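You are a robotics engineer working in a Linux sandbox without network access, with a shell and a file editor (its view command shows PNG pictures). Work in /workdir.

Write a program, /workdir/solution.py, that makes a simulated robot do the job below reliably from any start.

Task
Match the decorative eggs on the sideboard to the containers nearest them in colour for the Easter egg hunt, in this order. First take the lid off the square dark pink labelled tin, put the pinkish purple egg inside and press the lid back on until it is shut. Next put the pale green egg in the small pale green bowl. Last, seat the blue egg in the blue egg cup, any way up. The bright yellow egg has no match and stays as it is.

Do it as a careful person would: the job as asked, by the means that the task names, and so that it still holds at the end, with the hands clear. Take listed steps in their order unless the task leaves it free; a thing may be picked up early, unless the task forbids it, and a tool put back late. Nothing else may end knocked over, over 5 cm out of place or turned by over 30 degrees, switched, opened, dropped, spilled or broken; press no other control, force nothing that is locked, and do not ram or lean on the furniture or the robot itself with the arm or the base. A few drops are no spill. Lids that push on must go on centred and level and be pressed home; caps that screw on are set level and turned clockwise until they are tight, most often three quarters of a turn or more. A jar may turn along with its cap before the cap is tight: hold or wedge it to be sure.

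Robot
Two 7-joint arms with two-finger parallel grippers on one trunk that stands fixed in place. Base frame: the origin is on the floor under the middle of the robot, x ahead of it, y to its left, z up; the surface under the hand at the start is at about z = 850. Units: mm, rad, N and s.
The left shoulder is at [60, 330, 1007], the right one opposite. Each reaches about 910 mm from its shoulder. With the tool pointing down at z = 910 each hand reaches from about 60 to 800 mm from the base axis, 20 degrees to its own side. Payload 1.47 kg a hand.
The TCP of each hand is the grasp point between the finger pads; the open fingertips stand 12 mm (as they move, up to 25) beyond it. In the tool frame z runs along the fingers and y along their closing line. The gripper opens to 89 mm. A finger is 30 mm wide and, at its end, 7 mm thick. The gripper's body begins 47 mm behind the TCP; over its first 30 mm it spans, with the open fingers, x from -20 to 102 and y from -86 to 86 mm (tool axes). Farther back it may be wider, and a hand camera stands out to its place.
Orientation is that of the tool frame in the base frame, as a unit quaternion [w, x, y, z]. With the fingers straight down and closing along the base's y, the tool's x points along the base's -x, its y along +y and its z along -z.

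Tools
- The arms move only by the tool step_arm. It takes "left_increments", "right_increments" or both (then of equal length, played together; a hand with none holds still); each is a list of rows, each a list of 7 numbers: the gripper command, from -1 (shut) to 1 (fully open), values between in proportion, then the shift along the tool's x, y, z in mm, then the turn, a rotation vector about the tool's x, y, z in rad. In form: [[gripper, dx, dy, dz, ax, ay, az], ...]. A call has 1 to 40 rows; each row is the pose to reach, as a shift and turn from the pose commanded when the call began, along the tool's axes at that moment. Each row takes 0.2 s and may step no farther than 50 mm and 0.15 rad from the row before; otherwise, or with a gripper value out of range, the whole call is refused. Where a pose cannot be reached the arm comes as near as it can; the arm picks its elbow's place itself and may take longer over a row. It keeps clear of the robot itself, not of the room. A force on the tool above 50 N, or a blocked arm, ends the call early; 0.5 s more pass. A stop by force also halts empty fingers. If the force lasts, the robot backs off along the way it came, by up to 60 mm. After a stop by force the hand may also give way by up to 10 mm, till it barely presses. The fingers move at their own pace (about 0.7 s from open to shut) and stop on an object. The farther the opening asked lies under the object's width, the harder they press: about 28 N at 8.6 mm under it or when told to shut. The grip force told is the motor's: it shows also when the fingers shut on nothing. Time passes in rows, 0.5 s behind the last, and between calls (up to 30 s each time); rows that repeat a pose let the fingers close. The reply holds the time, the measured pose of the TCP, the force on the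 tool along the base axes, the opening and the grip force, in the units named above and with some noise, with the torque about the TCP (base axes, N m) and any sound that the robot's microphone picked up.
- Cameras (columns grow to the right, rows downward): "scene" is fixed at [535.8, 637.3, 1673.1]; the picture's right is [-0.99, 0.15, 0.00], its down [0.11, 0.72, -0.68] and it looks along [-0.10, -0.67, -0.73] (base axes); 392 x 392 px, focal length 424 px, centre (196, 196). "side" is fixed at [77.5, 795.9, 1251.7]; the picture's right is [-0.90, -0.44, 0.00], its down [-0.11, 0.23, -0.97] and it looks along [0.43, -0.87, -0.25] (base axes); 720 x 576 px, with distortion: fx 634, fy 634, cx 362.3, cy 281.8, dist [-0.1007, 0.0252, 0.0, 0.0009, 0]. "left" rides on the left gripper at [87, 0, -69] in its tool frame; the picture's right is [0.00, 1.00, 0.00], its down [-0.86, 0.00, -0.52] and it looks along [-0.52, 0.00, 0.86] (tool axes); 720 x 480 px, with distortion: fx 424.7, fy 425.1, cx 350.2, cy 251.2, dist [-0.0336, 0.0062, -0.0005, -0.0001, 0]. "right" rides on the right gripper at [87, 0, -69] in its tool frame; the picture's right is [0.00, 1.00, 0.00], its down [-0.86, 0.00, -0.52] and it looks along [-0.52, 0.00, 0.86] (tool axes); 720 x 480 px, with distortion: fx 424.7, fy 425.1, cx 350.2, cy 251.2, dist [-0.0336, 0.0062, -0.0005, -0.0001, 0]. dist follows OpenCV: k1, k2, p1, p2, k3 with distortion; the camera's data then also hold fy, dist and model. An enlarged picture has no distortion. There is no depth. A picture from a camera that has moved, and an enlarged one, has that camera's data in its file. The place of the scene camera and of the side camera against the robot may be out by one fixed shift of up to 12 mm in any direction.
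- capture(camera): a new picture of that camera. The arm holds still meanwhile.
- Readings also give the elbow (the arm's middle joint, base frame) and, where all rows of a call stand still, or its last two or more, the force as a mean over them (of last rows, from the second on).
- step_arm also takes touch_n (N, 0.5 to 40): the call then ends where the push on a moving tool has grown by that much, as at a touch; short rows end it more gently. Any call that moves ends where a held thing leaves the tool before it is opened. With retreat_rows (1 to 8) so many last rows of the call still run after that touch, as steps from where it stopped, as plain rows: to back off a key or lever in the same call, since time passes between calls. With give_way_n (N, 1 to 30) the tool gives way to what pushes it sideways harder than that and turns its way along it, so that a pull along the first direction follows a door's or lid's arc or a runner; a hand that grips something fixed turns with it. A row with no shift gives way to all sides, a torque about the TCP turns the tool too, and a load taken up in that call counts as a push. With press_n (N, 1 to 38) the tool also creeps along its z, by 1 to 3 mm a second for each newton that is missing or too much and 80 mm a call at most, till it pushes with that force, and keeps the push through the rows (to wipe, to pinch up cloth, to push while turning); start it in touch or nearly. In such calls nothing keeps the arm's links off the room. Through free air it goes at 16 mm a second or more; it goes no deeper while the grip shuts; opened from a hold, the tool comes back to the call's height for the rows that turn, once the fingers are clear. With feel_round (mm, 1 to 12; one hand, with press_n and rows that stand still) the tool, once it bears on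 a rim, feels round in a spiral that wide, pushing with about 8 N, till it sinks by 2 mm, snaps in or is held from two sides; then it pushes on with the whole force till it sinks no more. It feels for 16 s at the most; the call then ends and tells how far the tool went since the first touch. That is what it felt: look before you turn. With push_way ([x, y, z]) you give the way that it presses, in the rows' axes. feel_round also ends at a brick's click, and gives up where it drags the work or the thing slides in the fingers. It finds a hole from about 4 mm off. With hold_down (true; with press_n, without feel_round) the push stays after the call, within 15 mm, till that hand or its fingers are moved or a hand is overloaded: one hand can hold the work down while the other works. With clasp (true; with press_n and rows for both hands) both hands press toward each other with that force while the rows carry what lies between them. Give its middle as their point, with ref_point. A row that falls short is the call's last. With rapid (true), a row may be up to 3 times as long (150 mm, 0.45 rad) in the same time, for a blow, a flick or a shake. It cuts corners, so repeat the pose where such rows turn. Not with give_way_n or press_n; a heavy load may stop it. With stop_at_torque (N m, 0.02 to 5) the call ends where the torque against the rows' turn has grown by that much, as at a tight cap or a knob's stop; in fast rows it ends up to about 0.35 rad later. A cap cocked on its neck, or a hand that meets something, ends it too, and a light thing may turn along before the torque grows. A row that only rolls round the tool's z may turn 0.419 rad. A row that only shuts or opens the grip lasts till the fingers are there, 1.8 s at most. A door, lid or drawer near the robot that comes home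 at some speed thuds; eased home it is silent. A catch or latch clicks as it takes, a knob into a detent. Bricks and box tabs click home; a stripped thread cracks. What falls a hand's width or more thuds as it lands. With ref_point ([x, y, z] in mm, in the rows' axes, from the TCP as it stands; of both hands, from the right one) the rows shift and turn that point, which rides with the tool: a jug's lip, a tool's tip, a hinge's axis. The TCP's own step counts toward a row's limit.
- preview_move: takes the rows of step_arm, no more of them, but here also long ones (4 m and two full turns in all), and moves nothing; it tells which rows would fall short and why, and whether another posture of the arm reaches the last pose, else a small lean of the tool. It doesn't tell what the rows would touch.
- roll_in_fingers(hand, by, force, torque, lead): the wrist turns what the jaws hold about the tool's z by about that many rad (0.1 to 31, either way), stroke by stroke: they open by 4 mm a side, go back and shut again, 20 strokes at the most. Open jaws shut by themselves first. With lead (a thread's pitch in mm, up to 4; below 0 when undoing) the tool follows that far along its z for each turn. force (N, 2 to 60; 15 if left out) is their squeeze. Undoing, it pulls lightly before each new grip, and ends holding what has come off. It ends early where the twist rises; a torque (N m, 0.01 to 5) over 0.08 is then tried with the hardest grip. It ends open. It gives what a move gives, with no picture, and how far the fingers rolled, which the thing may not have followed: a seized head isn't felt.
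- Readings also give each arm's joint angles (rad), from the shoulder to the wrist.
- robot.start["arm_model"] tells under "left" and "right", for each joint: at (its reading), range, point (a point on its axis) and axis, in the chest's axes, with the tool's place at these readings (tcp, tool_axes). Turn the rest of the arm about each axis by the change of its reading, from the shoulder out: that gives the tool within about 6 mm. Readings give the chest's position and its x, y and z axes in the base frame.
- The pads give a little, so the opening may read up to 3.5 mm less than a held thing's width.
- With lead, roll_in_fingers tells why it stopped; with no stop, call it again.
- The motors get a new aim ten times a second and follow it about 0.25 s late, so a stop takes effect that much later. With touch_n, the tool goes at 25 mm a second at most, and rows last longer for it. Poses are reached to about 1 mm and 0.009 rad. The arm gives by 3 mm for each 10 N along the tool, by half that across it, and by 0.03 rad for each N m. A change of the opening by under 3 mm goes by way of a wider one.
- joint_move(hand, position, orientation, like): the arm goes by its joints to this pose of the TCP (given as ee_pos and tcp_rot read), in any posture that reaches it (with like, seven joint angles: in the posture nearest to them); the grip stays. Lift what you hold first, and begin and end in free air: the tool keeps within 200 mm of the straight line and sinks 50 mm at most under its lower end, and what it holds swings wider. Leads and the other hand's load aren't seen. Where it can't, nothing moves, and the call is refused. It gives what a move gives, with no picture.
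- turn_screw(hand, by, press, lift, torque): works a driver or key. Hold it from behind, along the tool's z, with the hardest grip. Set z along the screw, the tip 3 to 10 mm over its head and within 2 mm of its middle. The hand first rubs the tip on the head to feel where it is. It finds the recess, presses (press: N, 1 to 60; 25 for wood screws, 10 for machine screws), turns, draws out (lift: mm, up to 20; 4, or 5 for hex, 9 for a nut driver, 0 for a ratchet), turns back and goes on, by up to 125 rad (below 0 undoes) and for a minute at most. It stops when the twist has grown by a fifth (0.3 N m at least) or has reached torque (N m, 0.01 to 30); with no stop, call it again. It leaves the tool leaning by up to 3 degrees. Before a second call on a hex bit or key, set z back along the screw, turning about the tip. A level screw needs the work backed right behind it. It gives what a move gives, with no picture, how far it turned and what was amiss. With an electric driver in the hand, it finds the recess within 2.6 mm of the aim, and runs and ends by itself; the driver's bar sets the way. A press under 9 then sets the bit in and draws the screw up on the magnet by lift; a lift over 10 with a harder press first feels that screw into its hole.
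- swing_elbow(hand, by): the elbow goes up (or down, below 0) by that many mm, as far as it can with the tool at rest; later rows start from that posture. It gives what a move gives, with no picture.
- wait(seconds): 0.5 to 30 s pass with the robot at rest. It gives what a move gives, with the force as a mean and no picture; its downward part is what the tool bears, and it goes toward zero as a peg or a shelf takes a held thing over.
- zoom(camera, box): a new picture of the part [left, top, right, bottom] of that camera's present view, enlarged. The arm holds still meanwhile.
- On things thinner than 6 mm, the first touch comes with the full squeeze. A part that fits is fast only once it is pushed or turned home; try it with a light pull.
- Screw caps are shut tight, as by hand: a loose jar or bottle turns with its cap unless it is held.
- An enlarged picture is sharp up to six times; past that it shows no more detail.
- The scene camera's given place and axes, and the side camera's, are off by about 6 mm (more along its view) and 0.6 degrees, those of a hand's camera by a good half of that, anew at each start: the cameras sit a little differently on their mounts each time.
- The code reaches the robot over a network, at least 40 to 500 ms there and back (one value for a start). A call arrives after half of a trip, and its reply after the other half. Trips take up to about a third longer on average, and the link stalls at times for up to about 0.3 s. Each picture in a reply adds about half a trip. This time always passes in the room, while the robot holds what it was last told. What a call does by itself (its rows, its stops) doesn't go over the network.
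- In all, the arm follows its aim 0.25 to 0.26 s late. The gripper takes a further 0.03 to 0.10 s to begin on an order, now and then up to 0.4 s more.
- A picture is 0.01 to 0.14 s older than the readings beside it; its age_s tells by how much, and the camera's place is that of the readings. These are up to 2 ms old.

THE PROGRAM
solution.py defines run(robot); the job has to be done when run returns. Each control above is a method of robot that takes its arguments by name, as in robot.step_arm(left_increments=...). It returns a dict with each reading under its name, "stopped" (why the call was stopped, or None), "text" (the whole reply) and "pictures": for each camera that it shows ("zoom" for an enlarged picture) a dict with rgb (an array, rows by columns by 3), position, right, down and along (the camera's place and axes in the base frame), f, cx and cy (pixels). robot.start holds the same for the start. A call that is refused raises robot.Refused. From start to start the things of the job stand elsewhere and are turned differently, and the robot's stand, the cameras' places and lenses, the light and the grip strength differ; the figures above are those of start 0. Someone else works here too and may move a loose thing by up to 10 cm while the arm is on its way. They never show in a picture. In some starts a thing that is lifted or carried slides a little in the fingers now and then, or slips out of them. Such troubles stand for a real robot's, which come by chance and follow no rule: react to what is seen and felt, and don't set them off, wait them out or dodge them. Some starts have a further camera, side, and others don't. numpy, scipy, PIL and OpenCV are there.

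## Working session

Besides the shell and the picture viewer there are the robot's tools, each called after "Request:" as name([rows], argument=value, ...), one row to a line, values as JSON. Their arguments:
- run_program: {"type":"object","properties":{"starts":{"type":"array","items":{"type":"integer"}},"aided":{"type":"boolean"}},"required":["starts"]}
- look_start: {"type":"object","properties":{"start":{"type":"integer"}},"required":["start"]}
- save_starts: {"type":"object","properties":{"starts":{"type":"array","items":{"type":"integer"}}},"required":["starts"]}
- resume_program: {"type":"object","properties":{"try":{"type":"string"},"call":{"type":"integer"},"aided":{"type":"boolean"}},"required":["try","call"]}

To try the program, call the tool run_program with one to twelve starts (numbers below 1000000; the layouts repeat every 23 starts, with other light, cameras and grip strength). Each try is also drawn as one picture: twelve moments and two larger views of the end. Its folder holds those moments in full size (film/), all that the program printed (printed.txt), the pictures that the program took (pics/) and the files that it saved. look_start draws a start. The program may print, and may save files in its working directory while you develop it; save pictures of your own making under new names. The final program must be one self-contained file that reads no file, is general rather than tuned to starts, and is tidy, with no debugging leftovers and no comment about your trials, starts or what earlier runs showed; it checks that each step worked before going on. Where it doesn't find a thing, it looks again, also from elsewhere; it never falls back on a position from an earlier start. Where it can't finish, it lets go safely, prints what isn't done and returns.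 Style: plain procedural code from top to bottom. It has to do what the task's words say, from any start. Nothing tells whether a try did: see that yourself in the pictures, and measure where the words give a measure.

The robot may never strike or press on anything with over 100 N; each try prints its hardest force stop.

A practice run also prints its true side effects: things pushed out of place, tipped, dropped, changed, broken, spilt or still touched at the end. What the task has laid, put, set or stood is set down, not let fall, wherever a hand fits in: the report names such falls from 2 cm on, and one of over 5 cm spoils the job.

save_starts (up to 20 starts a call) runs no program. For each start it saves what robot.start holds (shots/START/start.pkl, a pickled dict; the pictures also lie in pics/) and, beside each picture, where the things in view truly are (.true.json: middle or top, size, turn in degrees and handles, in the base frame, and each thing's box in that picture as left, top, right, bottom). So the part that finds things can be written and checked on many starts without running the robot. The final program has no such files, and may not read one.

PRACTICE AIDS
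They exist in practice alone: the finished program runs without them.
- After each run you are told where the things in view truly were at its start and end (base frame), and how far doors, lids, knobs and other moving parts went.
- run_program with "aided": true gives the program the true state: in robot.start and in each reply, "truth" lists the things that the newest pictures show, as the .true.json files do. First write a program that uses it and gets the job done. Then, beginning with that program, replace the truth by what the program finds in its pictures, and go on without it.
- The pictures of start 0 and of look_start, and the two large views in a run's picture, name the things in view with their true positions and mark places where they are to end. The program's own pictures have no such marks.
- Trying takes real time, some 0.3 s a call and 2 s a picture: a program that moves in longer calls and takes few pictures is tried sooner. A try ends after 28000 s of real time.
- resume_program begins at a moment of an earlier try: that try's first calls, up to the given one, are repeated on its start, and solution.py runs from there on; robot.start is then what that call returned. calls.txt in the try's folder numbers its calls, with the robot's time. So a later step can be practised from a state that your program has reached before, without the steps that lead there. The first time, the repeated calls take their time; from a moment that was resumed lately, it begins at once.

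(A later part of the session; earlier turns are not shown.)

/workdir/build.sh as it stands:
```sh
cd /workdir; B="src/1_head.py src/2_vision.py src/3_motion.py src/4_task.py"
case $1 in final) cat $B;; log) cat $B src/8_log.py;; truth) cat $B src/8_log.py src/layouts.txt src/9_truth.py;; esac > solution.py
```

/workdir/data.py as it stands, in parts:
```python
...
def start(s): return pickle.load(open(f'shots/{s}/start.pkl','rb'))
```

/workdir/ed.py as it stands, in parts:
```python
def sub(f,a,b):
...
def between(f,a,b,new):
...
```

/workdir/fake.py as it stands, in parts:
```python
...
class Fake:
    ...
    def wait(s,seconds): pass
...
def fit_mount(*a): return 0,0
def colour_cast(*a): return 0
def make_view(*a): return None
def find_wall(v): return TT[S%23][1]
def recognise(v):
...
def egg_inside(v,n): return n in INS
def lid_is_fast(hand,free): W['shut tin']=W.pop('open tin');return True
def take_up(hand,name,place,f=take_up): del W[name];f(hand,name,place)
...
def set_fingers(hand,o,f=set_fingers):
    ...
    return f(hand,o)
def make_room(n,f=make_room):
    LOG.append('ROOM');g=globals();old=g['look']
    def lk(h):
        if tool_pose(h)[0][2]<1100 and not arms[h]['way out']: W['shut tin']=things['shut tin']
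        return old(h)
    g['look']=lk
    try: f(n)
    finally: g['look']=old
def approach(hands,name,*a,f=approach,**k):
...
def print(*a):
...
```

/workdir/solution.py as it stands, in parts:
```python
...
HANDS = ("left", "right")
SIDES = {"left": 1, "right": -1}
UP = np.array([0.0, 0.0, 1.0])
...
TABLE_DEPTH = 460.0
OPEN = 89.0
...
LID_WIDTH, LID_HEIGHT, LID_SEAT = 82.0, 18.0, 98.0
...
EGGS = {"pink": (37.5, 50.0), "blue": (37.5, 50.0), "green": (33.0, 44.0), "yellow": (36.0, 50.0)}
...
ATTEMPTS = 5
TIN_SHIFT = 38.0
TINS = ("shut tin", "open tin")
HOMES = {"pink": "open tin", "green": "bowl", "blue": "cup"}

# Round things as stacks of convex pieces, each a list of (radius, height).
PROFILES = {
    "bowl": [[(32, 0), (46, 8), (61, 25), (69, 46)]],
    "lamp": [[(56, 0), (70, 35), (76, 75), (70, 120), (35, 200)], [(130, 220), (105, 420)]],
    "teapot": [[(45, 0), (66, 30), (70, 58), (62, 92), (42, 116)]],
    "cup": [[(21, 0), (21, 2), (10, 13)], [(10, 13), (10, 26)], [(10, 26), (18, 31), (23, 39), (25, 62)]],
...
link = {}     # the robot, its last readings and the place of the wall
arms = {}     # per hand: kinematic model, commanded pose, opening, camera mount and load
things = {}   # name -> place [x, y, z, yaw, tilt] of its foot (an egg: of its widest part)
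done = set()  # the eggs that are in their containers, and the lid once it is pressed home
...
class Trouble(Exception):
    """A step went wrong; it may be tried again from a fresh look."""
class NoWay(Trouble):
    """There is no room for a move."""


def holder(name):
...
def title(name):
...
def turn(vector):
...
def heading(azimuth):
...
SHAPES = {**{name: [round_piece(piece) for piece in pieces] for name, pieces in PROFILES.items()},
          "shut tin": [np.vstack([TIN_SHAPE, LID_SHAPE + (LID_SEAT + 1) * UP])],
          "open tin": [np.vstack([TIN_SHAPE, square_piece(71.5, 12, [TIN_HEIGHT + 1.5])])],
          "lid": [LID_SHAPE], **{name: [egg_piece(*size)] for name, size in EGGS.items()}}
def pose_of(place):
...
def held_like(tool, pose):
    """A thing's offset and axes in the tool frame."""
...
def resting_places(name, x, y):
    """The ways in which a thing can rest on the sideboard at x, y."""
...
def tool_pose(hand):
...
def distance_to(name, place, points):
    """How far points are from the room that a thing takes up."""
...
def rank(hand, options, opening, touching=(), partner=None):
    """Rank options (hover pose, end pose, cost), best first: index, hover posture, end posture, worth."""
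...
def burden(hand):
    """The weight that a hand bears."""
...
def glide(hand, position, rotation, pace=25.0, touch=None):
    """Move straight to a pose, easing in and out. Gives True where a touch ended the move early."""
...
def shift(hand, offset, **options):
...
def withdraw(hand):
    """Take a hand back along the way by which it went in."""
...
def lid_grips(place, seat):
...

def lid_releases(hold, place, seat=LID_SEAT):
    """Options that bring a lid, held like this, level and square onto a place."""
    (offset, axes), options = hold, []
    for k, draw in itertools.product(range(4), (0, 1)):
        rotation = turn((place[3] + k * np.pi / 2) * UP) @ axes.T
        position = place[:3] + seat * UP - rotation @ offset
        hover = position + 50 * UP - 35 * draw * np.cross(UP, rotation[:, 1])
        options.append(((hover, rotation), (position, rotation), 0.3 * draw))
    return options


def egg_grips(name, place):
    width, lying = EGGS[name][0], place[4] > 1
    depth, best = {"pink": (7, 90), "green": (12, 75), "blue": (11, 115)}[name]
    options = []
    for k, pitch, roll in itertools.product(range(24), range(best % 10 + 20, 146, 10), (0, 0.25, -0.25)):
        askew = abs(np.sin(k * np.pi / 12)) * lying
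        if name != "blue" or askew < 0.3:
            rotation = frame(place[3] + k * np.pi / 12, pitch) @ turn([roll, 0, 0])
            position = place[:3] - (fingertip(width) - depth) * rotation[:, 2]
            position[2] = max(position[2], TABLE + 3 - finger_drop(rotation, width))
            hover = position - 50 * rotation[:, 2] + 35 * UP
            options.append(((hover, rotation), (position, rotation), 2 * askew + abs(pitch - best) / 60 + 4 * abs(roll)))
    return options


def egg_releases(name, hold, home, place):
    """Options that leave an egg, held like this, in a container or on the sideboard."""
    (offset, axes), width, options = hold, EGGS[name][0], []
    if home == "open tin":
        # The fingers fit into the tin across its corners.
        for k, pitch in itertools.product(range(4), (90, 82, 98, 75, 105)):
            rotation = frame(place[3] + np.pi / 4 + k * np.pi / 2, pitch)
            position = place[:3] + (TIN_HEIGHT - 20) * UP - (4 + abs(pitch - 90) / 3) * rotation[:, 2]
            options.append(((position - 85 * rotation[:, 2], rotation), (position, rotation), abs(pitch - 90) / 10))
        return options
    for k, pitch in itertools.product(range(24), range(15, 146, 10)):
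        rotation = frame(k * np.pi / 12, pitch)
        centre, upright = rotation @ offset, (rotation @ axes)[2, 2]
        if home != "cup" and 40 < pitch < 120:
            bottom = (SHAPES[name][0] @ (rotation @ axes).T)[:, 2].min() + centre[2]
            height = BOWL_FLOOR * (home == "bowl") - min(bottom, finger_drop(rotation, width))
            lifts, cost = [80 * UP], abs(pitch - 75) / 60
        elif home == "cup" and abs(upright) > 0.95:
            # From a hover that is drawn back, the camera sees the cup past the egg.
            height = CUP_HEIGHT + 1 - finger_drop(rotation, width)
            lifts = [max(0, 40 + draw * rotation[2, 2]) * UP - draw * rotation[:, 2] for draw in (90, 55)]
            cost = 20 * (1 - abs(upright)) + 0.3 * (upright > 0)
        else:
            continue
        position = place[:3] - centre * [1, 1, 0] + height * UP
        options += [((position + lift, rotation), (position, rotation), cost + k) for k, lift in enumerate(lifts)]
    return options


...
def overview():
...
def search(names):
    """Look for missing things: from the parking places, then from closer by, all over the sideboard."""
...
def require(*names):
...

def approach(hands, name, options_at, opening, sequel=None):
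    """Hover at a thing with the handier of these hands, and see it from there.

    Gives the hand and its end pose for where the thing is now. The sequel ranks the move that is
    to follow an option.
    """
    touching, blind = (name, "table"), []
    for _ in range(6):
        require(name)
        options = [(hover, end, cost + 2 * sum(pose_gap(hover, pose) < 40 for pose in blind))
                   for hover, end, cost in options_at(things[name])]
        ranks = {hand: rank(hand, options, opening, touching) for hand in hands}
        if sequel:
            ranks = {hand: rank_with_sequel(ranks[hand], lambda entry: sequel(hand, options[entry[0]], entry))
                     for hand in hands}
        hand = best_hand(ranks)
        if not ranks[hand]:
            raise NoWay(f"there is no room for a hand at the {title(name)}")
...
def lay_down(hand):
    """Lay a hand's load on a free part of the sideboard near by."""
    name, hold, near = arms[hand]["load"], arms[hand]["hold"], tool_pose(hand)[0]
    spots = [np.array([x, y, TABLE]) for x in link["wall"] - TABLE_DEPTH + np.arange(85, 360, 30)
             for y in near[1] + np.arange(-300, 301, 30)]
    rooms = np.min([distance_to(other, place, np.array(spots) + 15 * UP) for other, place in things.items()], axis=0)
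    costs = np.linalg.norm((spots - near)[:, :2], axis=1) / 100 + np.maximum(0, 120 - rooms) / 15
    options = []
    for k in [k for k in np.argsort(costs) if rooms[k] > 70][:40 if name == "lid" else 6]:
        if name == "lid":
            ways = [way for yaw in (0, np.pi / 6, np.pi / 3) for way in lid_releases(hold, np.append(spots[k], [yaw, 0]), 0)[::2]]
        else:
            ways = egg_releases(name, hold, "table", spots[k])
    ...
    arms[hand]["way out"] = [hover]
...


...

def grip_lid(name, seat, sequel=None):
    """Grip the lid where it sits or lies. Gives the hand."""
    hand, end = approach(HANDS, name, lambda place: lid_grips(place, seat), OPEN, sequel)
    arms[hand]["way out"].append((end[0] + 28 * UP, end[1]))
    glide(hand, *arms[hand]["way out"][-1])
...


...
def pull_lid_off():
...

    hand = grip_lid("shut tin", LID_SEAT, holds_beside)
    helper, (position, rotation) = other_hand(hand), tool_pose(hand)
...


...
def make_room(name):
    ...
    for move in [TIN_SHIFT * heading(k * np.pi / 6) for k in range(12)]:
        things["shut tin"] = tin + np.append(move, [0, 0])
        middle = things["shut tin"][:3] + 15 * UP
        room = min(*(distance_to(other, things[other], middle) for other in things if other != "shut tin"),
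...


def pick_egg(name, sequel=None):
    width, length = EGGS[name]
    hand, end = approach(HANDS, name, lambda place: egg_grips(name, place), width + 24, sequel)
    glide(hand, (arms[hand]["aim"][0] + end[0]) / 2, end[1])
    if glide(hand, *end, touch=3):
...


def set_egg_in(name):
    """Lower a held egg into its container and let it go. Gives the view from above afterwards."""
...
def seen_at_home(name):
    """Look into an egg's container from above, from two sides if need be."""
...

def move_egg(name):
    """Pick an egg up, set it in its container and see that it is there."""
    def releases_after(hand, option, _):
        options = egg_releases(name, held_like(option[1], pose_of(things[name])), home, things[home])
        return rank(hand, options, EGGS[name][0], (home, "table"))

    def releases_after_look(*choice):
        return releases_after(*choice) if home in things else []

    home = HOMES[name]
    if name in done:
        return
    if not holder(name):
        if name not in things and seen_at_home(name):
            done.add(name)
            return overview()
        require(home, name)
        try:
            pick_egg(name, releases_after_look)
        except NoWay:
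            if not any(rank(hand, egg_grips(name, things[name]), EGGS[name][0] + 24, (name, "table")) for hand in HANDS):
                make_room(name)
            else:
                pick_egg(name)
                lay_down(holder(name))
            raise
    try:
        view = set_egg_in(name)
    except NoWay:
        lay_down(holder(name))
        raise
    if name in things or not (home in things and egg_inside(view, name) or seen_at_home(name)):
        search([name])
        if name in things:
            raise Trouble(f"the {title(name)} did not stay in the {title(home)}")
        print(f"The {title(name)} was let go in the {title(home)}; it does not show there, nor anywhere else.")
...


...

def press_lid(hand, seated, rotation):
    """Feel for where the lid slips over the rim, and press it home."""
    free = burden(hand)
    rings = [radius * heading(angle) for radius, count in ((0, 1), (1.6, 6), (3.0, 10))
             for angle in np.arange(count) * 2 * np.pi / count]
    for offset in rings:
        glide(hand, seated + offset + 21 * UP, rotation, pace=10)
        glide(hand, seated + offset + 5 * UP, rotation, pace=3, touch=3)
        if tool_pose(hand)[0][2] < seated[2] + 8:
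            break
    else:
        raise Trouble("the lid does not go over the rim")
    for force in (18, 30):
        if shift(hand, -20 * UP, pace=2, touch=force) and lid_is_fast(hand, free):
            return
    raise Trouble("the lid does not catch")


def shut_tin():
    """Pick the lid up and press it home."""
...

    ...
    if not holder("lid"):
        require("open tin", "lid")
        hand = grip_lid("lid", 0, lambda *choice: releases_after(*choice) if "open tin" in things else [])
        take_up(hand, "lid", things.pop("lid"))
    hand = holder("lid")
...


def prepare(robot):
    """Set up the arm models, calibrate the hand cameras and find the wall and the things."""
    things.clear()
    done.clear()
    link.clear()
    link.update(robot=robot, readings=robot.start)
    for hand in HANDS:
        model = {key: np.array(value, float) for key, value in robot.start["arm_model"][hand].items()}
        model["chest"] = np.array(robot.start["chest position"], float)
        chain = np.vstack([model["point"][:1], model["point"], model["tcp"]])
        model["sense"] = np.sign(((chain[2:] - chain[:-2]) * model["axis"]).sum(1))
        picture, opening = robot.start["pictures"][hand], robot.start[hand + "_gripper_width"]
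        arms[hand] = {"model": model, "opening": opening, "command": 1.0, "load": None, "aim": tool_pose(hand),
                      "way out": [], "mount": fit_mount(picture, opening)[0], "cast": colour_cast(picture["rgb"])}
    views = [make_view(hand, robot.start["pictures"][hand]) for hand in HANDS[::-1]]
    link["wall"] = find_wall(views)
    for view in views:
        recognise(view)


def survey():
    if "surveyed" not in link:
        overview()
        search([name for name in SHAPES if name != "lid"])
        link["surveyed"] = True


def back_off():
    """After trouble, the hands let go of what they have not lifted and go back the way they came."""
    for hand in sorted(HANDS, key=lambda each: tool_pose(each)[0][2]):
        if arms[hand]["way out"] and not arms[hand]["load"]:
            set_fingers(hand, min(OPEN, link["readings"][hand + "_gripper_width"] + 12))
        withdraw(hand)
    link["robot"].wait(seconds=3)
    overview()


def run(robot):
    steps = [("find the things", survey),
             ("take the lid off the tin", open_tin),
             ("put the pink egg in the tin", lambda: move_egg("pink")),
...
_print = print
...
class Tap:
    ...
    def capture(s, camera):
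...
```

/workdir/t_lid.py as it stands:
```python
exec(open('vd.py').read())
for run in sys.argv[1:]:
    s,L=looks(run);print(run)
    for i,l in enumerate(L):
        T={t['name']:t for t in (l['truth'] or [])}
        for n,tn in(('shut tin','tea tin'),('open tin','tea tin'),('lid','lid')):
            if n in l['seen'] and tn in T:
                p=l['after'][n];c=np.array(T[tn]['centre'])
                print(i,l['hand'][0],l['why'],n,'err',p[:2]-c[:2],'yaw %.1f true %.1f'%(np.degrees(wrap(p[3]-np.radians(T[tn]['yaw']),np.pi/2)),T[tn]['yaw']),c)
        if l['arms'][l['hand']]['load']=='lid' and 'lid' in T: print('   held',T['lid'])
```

View /workdir/runs/017_start7/film.png

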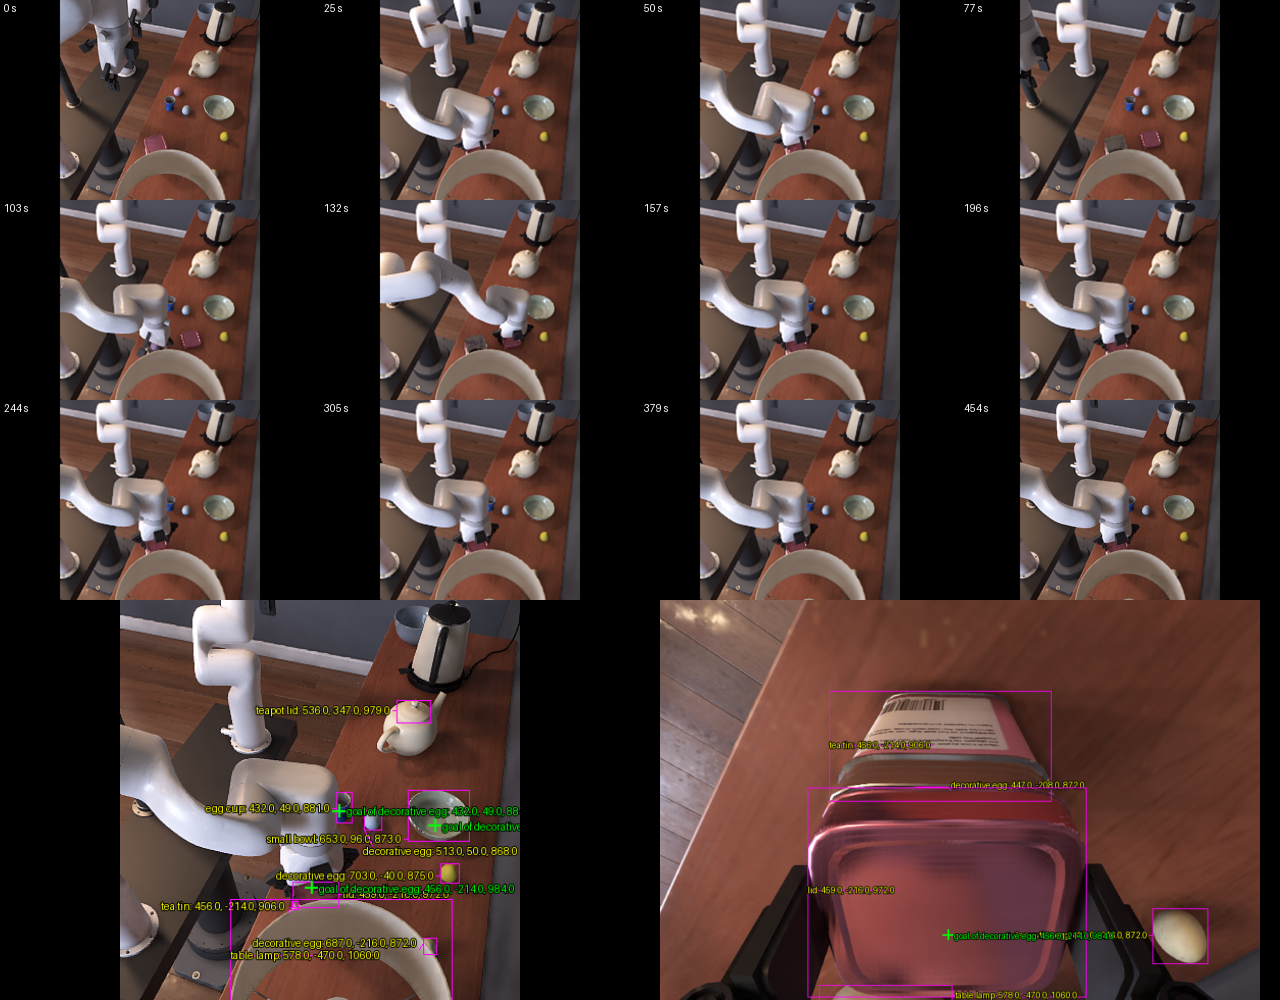

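```bash
cd /workdir && cat ed.py && cat > /tmp/e1.py <<'E'
exec(open('ed.py').read())
between(T,'def lid_releases','def egg_grips','''def lid_releases(hold, place, seat=LID_SEAT):
    """Options that bring a lid, held like this, level and square onto the tin or the sideboard."""
    (offset, axes), options = hold, []
    for k in range(4):
        rotation = turn((place[3] + k * np.pi / 2) * UP) @ axes.T
        position = place[:3] + seat * UP - rotation @ offset
        # From a hover that is drawn back, the camera sees the tin's whole rim past the lid.
        lifts = [-rotation @ [40, 0, 95], -rotation @ [35, 0, 60], 50 * UP] if seat else [50 * UP]
        options += [((position + lift, rotation), (position, rotation), cost) for cost, lift in enumerate(lifts)]
    return options


''')
sub(T,'''            ways = [way for yaw in (0, np.pi / 6, np.pi / 3) for way in lid_releases(hold, np.append(spots[k], [yaw, 0]), 0)[::2]]
''','''            ways = [way for place in resting_places(name, *spots[k][:2])[::2] for way in lid_releases(hold, place, 0)]
''')
sub(T,'''            lifts, cost = [80 * UP], abs(pitch - 75) / 60
''','''            lifts, cost = [80 * UP], abs(pitch - 75) / 60 + 4 * min(abs(upright), 1.1 - upright) * (home == "table")
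''')
between(T,'def move_egg','def lid_is_fast','''def move_egg(name):
    """Pick an egg up, set it in its container and see that it is there."""
    def releases_after(hand, option, _):
        hold = held_like(option[1], pose_of(things[name]))
        return rank(hand, egg_releases(name, hold, home, things[home]), EGGS[name][0], (home, "table"))

    home = HOMES[name]
    if name in done:
        return
    if not holder(name):
        if name not in things and seen_at_home(name):
            done.add(name)
            overview()
            return
        require(home, name)
        if not within_reach(name):
            make_room(name)
        try:
            pick_egg(name, home, releases_after)
        except NoWay:
            # No one grip does for both the egg and its container: change the grip on the sideboard.
            pick_egg(name)
            lay_down(holder(name))
            pick_egg(name, home, releases_after)
    view = set_egg_in(name)
    if name in things or not (home in things and egg_inside(view, name) or seen_at_home(name)):
        search([name])
        if name in things:
            raise Trouble(f"the {title(name)} did not stay in the {title(home)}")
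        print(f"The {title(name)} was let go in the {title(home)}; it does not show there, nor anywhere else.")
    done.add(name)
    overview()


''')
between(T,'def press_lid','def shut_tin','''def press_lid(hand, seated, rotation):
    """Tap lightly till the lid slips over the rim, and press it home."""
    free, across = burden(hand), rotation[:, 1]
    for along, aside, twist in TAPS:
        position, axes = seated + along * np.cross(UP, across) + aside * across, turn(twist * UP) @ rotation
        glide(hand, position + 21 * UP, axes, pace=10)
        glide(hand, position + 5 * UP, axes, pace=3, touch=3)
        if tool_pose(hand)[0][2] < seated[2] + 8:
            break
    else:
        raise NoWay("the lid does not go over the rim")
    for force in (18, 30):
        if shift(hand, -20 * UP, pace=2, touch=force) and lid_is_fast(hand, free):
            return
    raise NoWay("the lid does not catch")


''')
sub(T,'''        require("open tin", "lid")
        hand = grip_lid("lid", 0, lambda *choice: releases_after(*choice) if "open tin" in things else [])
''','''        hand = grip_lid("lid", 0, "open tin", releases_after)
''')
sub(T,'''def grip_lid(name, seat, sequel=None):
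    """Grip the lid where it sits or lies. Gives the hand."""
    hand, end = approach(HANDS, name, lambda place: lid_grips(place, seat), OPEN, sequel)
''','''def grip_lid(name, seat, *sequel):
    """Grip the lid where it sits or lies. Gives the hand."""
    hand, end = approach(HANDS, name, lambda place: lid_grips(place, seat), OPEN, *sequel)
''')
sub(T,'hand = grip_lid("shut tin", LID_SEAT, holds_beside)','hand = grip_lid("shut tin", LID_SEAT, "shut tin", holds_beside)')
sub(T,'''def approach(hands, name, options_at, opening, sequel=None):
    """Hover at a thing with the handier of these hands, and see it from there.

    Gives the hand and its end pose for where the thing is now. The sequel ranks the move that is
    to follow an option.
    """''','''def approach(hands, name, options_at, opening, goal=None, sequel=None):
    """Hover at a thing with the handier of these hands, and see it from there.

    Gives the hand and its end pose for where the thing is now. The sequel ranks the moves to the
    goal that can follow an option.
    """''')
sub(T,'''        require(name)
        options = [(hover''','''        require(name, goal or name)
        options = [(hover''')
sub(T,'''def pick_egg(name, sequel=None):
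    width, length = EGGS[name]
    hand, end = approach(HANDS, name, lambda place: egg_grips(name, place), width + 24, sequel)
''','''def pick_egg(name, *sequel):
    width, length = EGGS[name]
    hand, end = approach(HANDS, name, lambda place: egg_grips(name, place), width + 24, *sequel)
''')
between(T,'def make_room','    things["shut tin"] = tin\n','''def within_reach(name):
    """The worth of the best grip that each hand has on an egg, if it has one."""
    ranks = [rank(hand, egg_grips(name, things[name]), EGGS[name][0] + 24, (name, "table")) for hand in HANDS]
    return [ranked[0][3] for ranked in ranks if ranked]


def make_room(name):
    """Shift the tin a little, so that a hand gets at an egg beside it."""
    require("shut tin")
    tin, moves = things["shut tin"], []
    for move in [TIN_SHIFT * heading(k * np.pi / 6) for k in range(12)]:
        things["shut tin"] = tin + np.append(move, [0, 0])
        middle = things["shut tin"][:3] + 15 * UP
        room = min(*(distance_to(other, things[other], middle) for other in things if other != "shut tin"),
                   link["wall"] - middle[0], middle[0] - link["wall"] + TABLE_DEPTH)
        if room > 62:
            moves += [(worth, *move) for worth in within_reach(name)]
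''')
s=open(T).read();s=s[:s.index('def prepare')]+'''def prepare(robot):
    """Set up the models of the arms."""
    for store in (things, done, link):
        store.clear()
    link.update(robot=robot, readings=robot.start)
    for hand in HANDS:
        model = {key: np.array(value, float) for key, value in robot.start["arm_model"][hand].items()}
        model["chest"] = np.array(robot.start["chest position"], float)
        chain = np.vstack([model["point"][:1], model["point"], model["tcp"]])
        model["sense"] = np.sign(((chain[2:] - chain[:-2]) * model["axis"]).sum(1))
        arms[hand] = {"model": model, "opening": robot.start[hand + "_gripper_width"], "command": 1.0,
                      "load": None, "aim": tool_pose(hand), "way out": []}


def calibrate(pictures):
    """Learn the hand cameras' mounts and colours, the wall and the things. Gives whether the pictures were clear."""
    qualities = []
    for hand in HANDS:
        mount, quality = fit_mount(pictures[hand], arms[hand]["opening"])
        arms[hand].update(mount=mount, cast=colour_cast(pictures[hand]["rgb"]))
        qualities.append(quality)
    views = [make_view(hand, pictures[hand]) for hand in HANDS[::-1]]
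    link["wall"] = find_wall(views)
    if min(qualities) < 0.35 or not link["wall"]:
        return False
    for view in views:
        recognise(view)
    return True


def survey():
    """Find the sideboard and all that stands on it; where a picture is unclear, from farther back."""
    pictures = link["robot"].start["pictures"]
    for _ in range(ATTEMPTS):
        if calibrate(pictures):
            overview()
            search([name for name in SHAPES if name != "lid"])
            return
        for hand in HANDS:
            shift(hand, np.array([-30, 15 * SIDES[hand], 0]))
        pictures = {hand: link["robot"].capture(camera=hand)["pictures"][hand] for hand in HANDS}
    raise Trouble("the sideboard does not show clearly")


def back_off(let_go):
    """After trouble the hands let go of what they have not lifted, or of everything, and go back the way they came."""
    for hand in sorted(HANDS, key=lambda each: tool_pose(each)[0][2]):
        if arms[hand]["way out"] and not arms[hand]["load"]:
            set_fingers(hand, min(OPEN, link["readings"][hand + "_gripper_width"] + 12))
        withdraw(hand)
    link["robot"].wait(seconds=3)
    for hand in HANDS:
        if let_go and arms[hand]["load"]:
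            lay_down(hand)
    overview()


def do_job():
    """Take the steps in their order; after trouble, back off and go on with the first that isn't done."""
    steps = [open_tin, lambda: move_egg("pink"), shut_tin, lambda: move_egg("green"), lambda: move_egg("blue")]
    failures, number, trouble = [0] * len(steps), 0, None
    while done != set(GOALS) and max(failures) < ATTEMPTS:
        try:
            if trouble:
                back_off(isinstance(trouble, NoWay))
            for number, action in enumerate(steps):
                action()
        except (Trouble, link["robot"].Refused) as fresh:
            print(f"Trouble: {fresh}.")
            trouble = fresh
        failures[number] += 1
    if done != set(GOALS):
        back_off(True)


def run(robot):
    prepare(robot)
    try:
        survey()
        do_job()
    except (Trouble, robot.Refused) as trouble:
        print(f"Trouble: {trouble}.")
    missing = [words for goal, words in GOALS.items() if goal not in done]
    print("Not done: " + "; ".join(missing) + "." if missing else "The job is done.")
'''
open(T,'w').write(s)
sub(H,'''HOMES = {"pink": "open tin", "green": "bowl", "blue": "cup"}
''','''HOMES = {"pink": "open tin", "green": "bowl", "blue": "cup"}
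GOALS = {"pink": "the pink egg in the tin", "lid": "the lid pressed back on",
         "green": "the green egg in the bowl", "blue": "the blue egg in the egg cup"}
# Where to try the lid on the rim, the likeliest first: along the fingers' pads, across them, and turned.
TAPS = sorted(itertools.product((0, 1.4, -1.4, 2.8, -2.8), (0, 1.3, -1.3), (0, 0.02, -0.02)),
              key=lambda tap: np.linalg.norm(np.divide(tap, (1.3, 0.9, 0.013))))[:33]
''')
sub(H,'''    """There is no room for a move."""''','''    """There is no room for a move, or the present grip does not do for it."""''')
E
python3 /tmp/e1.py && bash build.sh log && python3 -c "exec(open('solution.py').read()); _print(TAPS)" && cat fake.py && cat fk_all.sh
```

```text
def sub(f,a,b):
    s=open(f).read();assert a in s,(f,a);open(f,'w').write(s.replace(a,b))
def between(f,a,b,new):
    s=open(f).read();i=s.index(a);j=s.index(b,i+1) if b else len(s);open(f,'w').write(s[:i]+new+s[j:])
H,V,M,T='src/1_head.py','src/2_vision.py','src/3_motion.py','src/4_task.py'
[(0, 0, 0), (1.4, 0, 0), (-1.4, 0, 0), (0, 1.3, 0), (0, -1.3, 0), (0, 0, 0.02), (0, 0, -0.02), (1.4, 1.3, 0), (1.4, -1.3, 0), (-1.4, 1.3, 0), (-1.4, -1.3, 0), (1.4, 0, 0.02), (1.4, 0, -0.02), (-1.4, 0, 0.02), (-1.4, 0, -0.02), (0, 1.3, 0.02), (0, 1.3, -0.02), (0, -1.3, 0.02), (0, -1.3, -0.02), (2.8, 0, 0), (-2.8, 0, 0), (1.4, 1.3, 0.02), (1.4, 1.3, -0.02), (1.4, -1.3, 0.02), (1.4, -1.3, -0.02), (-1.4, 1.3, 0.02), (-1.4, 1.3, -0.02), (-1.4, -1.3, 0.02), (-1.4, -1.3, -0.02), (2.8, 1.3, 0), (2.8, -1.3, 0), (-2.8, 1.3, 0), (-2.8, -1.3, 0)]
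"""kinematic stand-in robot for planner and recovery tests"""
import sys,time,pickle
exec(''.join(open('src/'+f).read() for f in('1_head.py','2_vision.py','3_motion.py','4_task.py')))
from data import *
np.set_printoptions(precision=2,suppress=True,linewidth=170)
TT=pickle.load(open('tt.pkl','rb'))
W={};HELD={};INS=set()
def free_near(n,p0,lo,hi):
    for _ in range(200):
        p=p0.copy();p[:2]+=G.uniform(lo,hi)*heading(G.uniform(0,7))[:2];p[3]+=G.uniform(-1,1)*(1 if n not in EGGS else 3)
        r=BULK[n][0][0]
        if link['wall']-460+r+10<p[0]<link['wall']-r-5 and all(distance_to(m,W[m],np.array([*p[:2],865]))>r+15 for m in W if m!=n): return p
    return p0
def lie(n,c): return np.array([*c[:2],850+EGGS[n][0]/2,0,np.pi/2]) if n in EGGS else np.array([*c[:2],850,0,0.])
class Fake:
    class Refused(Exception): pass
    def __init__(s,n): s.start=start(n);s.r=dict(s.start);s.r['stopped']=None;s.n=0;s.hops=0;s.slip=JIT and G.random()<.4 and G.integers(1,14)
    def wait(s,seconds): pass
    def put(s,h,q):
        p,R=kinematics(h,q[None])[:2];x,y,z,w=Rotation.from_matrix(R[0]).as_quat()
        s.r=dict(s.r);s.r.update({h+'_joint angles':q,h+'_ee_pos':p[0],h+'_tcp_rot':[w,x,y,z],h+'_contact_force':[0,0,0],'stopped':None});s.n+=1;return s.r
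    def joint_move(s,hand,position,orientation,like):
        s.hops+=1;n=arms[hand]['load']
        if n and s.slip:
            s.slip-=1
            if not s.slip: W[n]=free_near(n,lie(n,position),20,150);s.r[hand+'_gripper_width']=20;LOG.append(f'[slip {n} {W[n][:2].round()}]')
        return s.put(hand,np.array(like))
    def step_arm(s,**k):
        h='left' if 'left_increments' in k else 'right';rows=np.array(k[h+'_increments']);p,R=tool_pose(h);q=posture(h)[None];stop=None
        if k.get('touch_n',0)>5 or k.get('touch_n')==2 and sys._getframe(3).f_code.co_name=='lay_down': rows[:,1:]*=.5 if k['touch_n']==2 else .25;stop='touch'
        for r in rows: q,e=solve(h,q,p+R@r[1:4],R@turn(r[4:]),5)
        if e[0]<.4: LOG.append(f'low ease {e[0]:.1f}')
        w=(rows[-1,0]+1)*44.5
        if sys._getframe(2).f_code.co_name=='set_fingers':
            if w<s.r[h+'_gripper_width']:
              for n,pl in W.items():
                if np.linalg.norm(pl[:2]-p[:2])<45 and p[2]<975 and (n in EGGS or n in('shut tin','lid')): w=max(w,EGGS[n][0] if n in EGGS else 82 if p[2]>950 or n=='lid' else 74)
            s.r[h+'_gripper_width']=w
        r=s.put(h,q[0]);r['stopped']=stop;return r
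def fit_mount(*a): return 0,0
def colour_cast(*a): return 0
def make_view(*a): return None
def find_wall(v): return TT[S%23][1]
def recognise(v):
    things.clear();things.update({n:p.copy() for n,p in W.items()})
def look(hand):
    recognise(0);return {'seen':set(things)}
def egg_inside(v,n): return n in INS
def lid_is_fast(hand,free): W['shut tin']=W.pop('open tin');return True
def take_up(hand,name,place,f=take_up): del W[name];f(hand,name,place)
def grip_tin(*a,f=grip_tin): f(*a);W['open tin']=W.pop('shut tin')
def set_fingers(hand,o,f=set_fingers):
    n=arms[hand]['load'];p,R=tool_pose(hand)
    if n:
        c=p+R@arms[hand]['hold'][0];A=R@arms[hand]['hold'][1]
        if n in EGGS and np.linalg.norm(c[:2]-W[HOMES[n]][:2])<5: INS.add(n)
        elif c[2]<890:
            W[n]=lie(n,c);W[n][3]=np.arctan2(A[1,0],A[0,0]) if n=='lid' else np.arctan2(A[1,2],A[0,2]);LOG.append(f'laid {n[0]}')
        elif n!='lid': LOG.append('DROPPED')
    return f(hand,o)
def make_room(n,f=make_room):
    LOG.append('ROOM');g=globals();old=g['look']
    def lk(h):
        if tool_pose(h)[0][2]<1100 and not arms[h]['way out']: W['shut tin']=things['shut tin']
        return old(h)
    g['look']=lk
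    try: f(n)
    finally: g['look']=old
def approach(hands,name,*a,f=approach,**k):
    global MOVE
    if name==MOVE: W[name]=free_near(name,W[name],50,100);LOG.append(f'[moved {name} {W[name][:2].round()}]');MOVE=None
    hand,end=f(hands,name,*a,**k);R=end[1];h=np.cross(R[:,1],UP)
    az=np.degrees(np.arctan2(-h[1],-h[0]));pitch=np.degrees(np.arctan2(-R[2,2],R[2,0]))
    LOG.append(f'{name[:2]}:{hand[0]}{az:.0f}/{pitch:.0f}'+('s' if name=='cup' and np.linalg.norm(arms[hand]['aim'][0]-end[0])<80 else ''));return hand,end
import builtins
def print(*a):
    if 'is done' not in a[0]: LOG.append('!! '+' '.join(map(str,a)).split(': ',1)[-1] if 'Not done' not in a[0] else 'FAILED')
if __name__=='__main__':
    JIT=int(sys.argv[1])
    for S in (map(int,sys.argv[2:]) if sys.argv[2:] else range(23)):
        G=np.random.default_rng(S+1000*JIT);W.clear();INS.clear();W.update({n:p.copy() for n,p in TT[S%23][0].items()})
        MOVE=G.choice(['pink','blue','green','cup','bowl','shut tin']) if JIT else None
        LOG=[];t=time.time();r=Fake(S);run(r);builtins.print(S,f'{time.time()-t:.0f}s',r.n,r.hops,*LOG,flush=True)
export OMP_NUM_THREADS=1; python3 fake.py $1 $(seq 0 11) > /tmp/a.txt 2>&1 & python3 fake.py $1 $(seq 12 22) > /tmp/b.txt 2>&1; wait; cat /tmp/a.txt /tmp/b.txt | cut -c1-330
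```

```bash
cd /workdir && sed -i 's/def fit_mount(\*a): return 0,0/def fit_mount(*a): return 0,1/' fake.py
time bash fk_all.sh 0
```

```text
0 26s 101 42 sh:r-80/90 laid l pi:l-90/90 op:l-125/90 li:l-120/90 op:l-80/90 gr:l-60/65 bo:l-45/75 bl:l-90/115 cu:l-90/25
1 26s 100 42 sh:r-89/90 laid l pi:l-90/90 op:l-134/90 li:r150/90 op:r-179/90 gr:l-45/75 bo:l-15/75 bl:l-90/115 cu:l-105/25
2 26s 118 51 sh:r-68/90 laid l pi:r-90/90 op:r-113/90 li:r90/90 op:r22/90 ROOM sh:r112/90 gr:l170/115 bo:l-120/75 bl:l-90/105 cu:l-135/25
3 25s 102 44 sh:r-83/90 laid l pi:l-90/90 op:l-128/90 li:r150/90 op:r-173/90 gr:l-150/75 bo:l-105/75 bl:l-90/115 cu:l-105/25
4 25s 105 46 sh:r-93/90 laid l pi:r-90/90 op:r-138/90 li:r150/90 op:r87/90 gr:l-60/65 bo:l-30/75 bl:l-90/115 cu:l-60/25
5 23s 102 44 sh:r-8/90 laid l pi:l-90/90 op:l-53/90 li:r180/100 op:r172/100 gr:l-90/65 bo:l-60/65 bl:l-90/105 cu:l-0/15
6 25s 101 42 sh:r-119/90 laid l pi:r90/70 op:r106/90 li:r120/90 op:r-119/90 gr:r45/115 bo:r30/55 bl:l-90/115 cu:l-75/25
7 25s 106 47 sh:r-54/100 laid l pi:r-90/90 op:r-99/90 li:r120/90 op:r126/90 gr:r15/75 bo:r45/65 bl:r-84/116 cu:r-15/25
8 28s 100 41 sh:r127/80 laid l pi:r-90/100 op:r-98/90 li:r150/90 op:r37/90 gr:l-75/75 bo:l-60/75 bl:l-90/115 cu:l90/25
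9 27s 103 45 sh:r-27/100 laid l pi:l-90/90 op:l-162/90 li:r-180/90 op:r153/90 gr:l-120/45 bo:l-105/75 bl:l-90/115 cu:l-105/25
10 23s 97 39 sh:r-148/100 laid l pi:l-90/90 op:l-103/90 li:r150/100 op:r122/100 gr:r60/115 bo:r60/65 bl:l-90/115 cu:l-105/25
11 26s 103 44 sh:l17/90 laid l pi:l-90/90 op:l-118/90 li:l-150/90 op:l-73/90 gr:l-60/65 bo:l-30/75 bl:l-90/115 cu:l-90/25
12 27s 102 43 sh:r-139/90 laid l pi:r-90/90 op:r-94/90 li:r90/90 op:r131/90 gr:l-105/65 bo:l-90/75 bl:r90/105 cu:r135/25
13 28s 103 44 sh:r-96/90 laid l pi:r-90/90 op:r-141/90 li:r120/90 op:r84/90 gr:l-135/75 bo:l-90/75 bl:l-90/115 cu:l-90/25
14 27s 103 44 sh:r-5/100 laid l pi:r-90/90 op:r-50/90 li:r60/100 op:r85/100 gr:l-45/75 bo:l-30/75 bl:l-90/115 cu:l-150/25
15 38s 120 52 sh:r-159/90 laid l pi:r-90/90 op:r-114/90 li:r-30/90 !! the right arm has no free way. laid l li:r-30/90 op:r111/90 gr:r150/75 bo:r105/75 bl:l-90/115 cu:l-135/25
16 26s 98 39 sh:r7/90 laid l pi:r-90/90 op:r-128/90 li:r120/90 op:r7/90 gr:l-105/75 bo:l-90/75 bl:l-90/125 cu:l-150/35
17 28s 99 40 sh:r-127/90 laid l pi:r90/70 op:r98/90 li:r180/90 op:r143/90 gr:l-105/75 bo:l-75/65 bl:l-90/115 cu:l-150/25
18 27s 103 44 sh:r-20/90 laid l pi:l-90/90 op:l-65/90 li:l180/90 op:l-110/90 gr:l-90/65 bo:l-75/75 bl:l-90/115 cu:l-105/25
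19 27s 102 43 sh:r-111/90 laid l pi:l-90/90 op:l-156/90 li:l120/100 op:l159/100 gr:l-75/65 bo:l-60/75 bl:l-90/105 cu:l-150/15
20 30s 104 46 sh:r-62/90 laid l pi:l-90/90 op:l-107/90 li:r60/90 op:r118/90 gr:l-120/75 bo:l-105/75 bl:l-90/115 cu:l-150/25
21 24s 108 50 sh:r-82/90 laid l pi:l-90/90 op:l-127/90 li:r-30/90 op:r8/90 gr:l180/75 bo:l-75/75 bl:l-90/125 cu:l-30/35
22 24s 103 44 sh:r-24/90 laid l pi:r90/70 op:r111/90 li:r120/90 op:r66/90 gr:l-105/45 bo:l-90/75 bl:l90/105 cu:l-15/15
real	5m6.557s
user	10m4.718s
sys	0m1.650s
```

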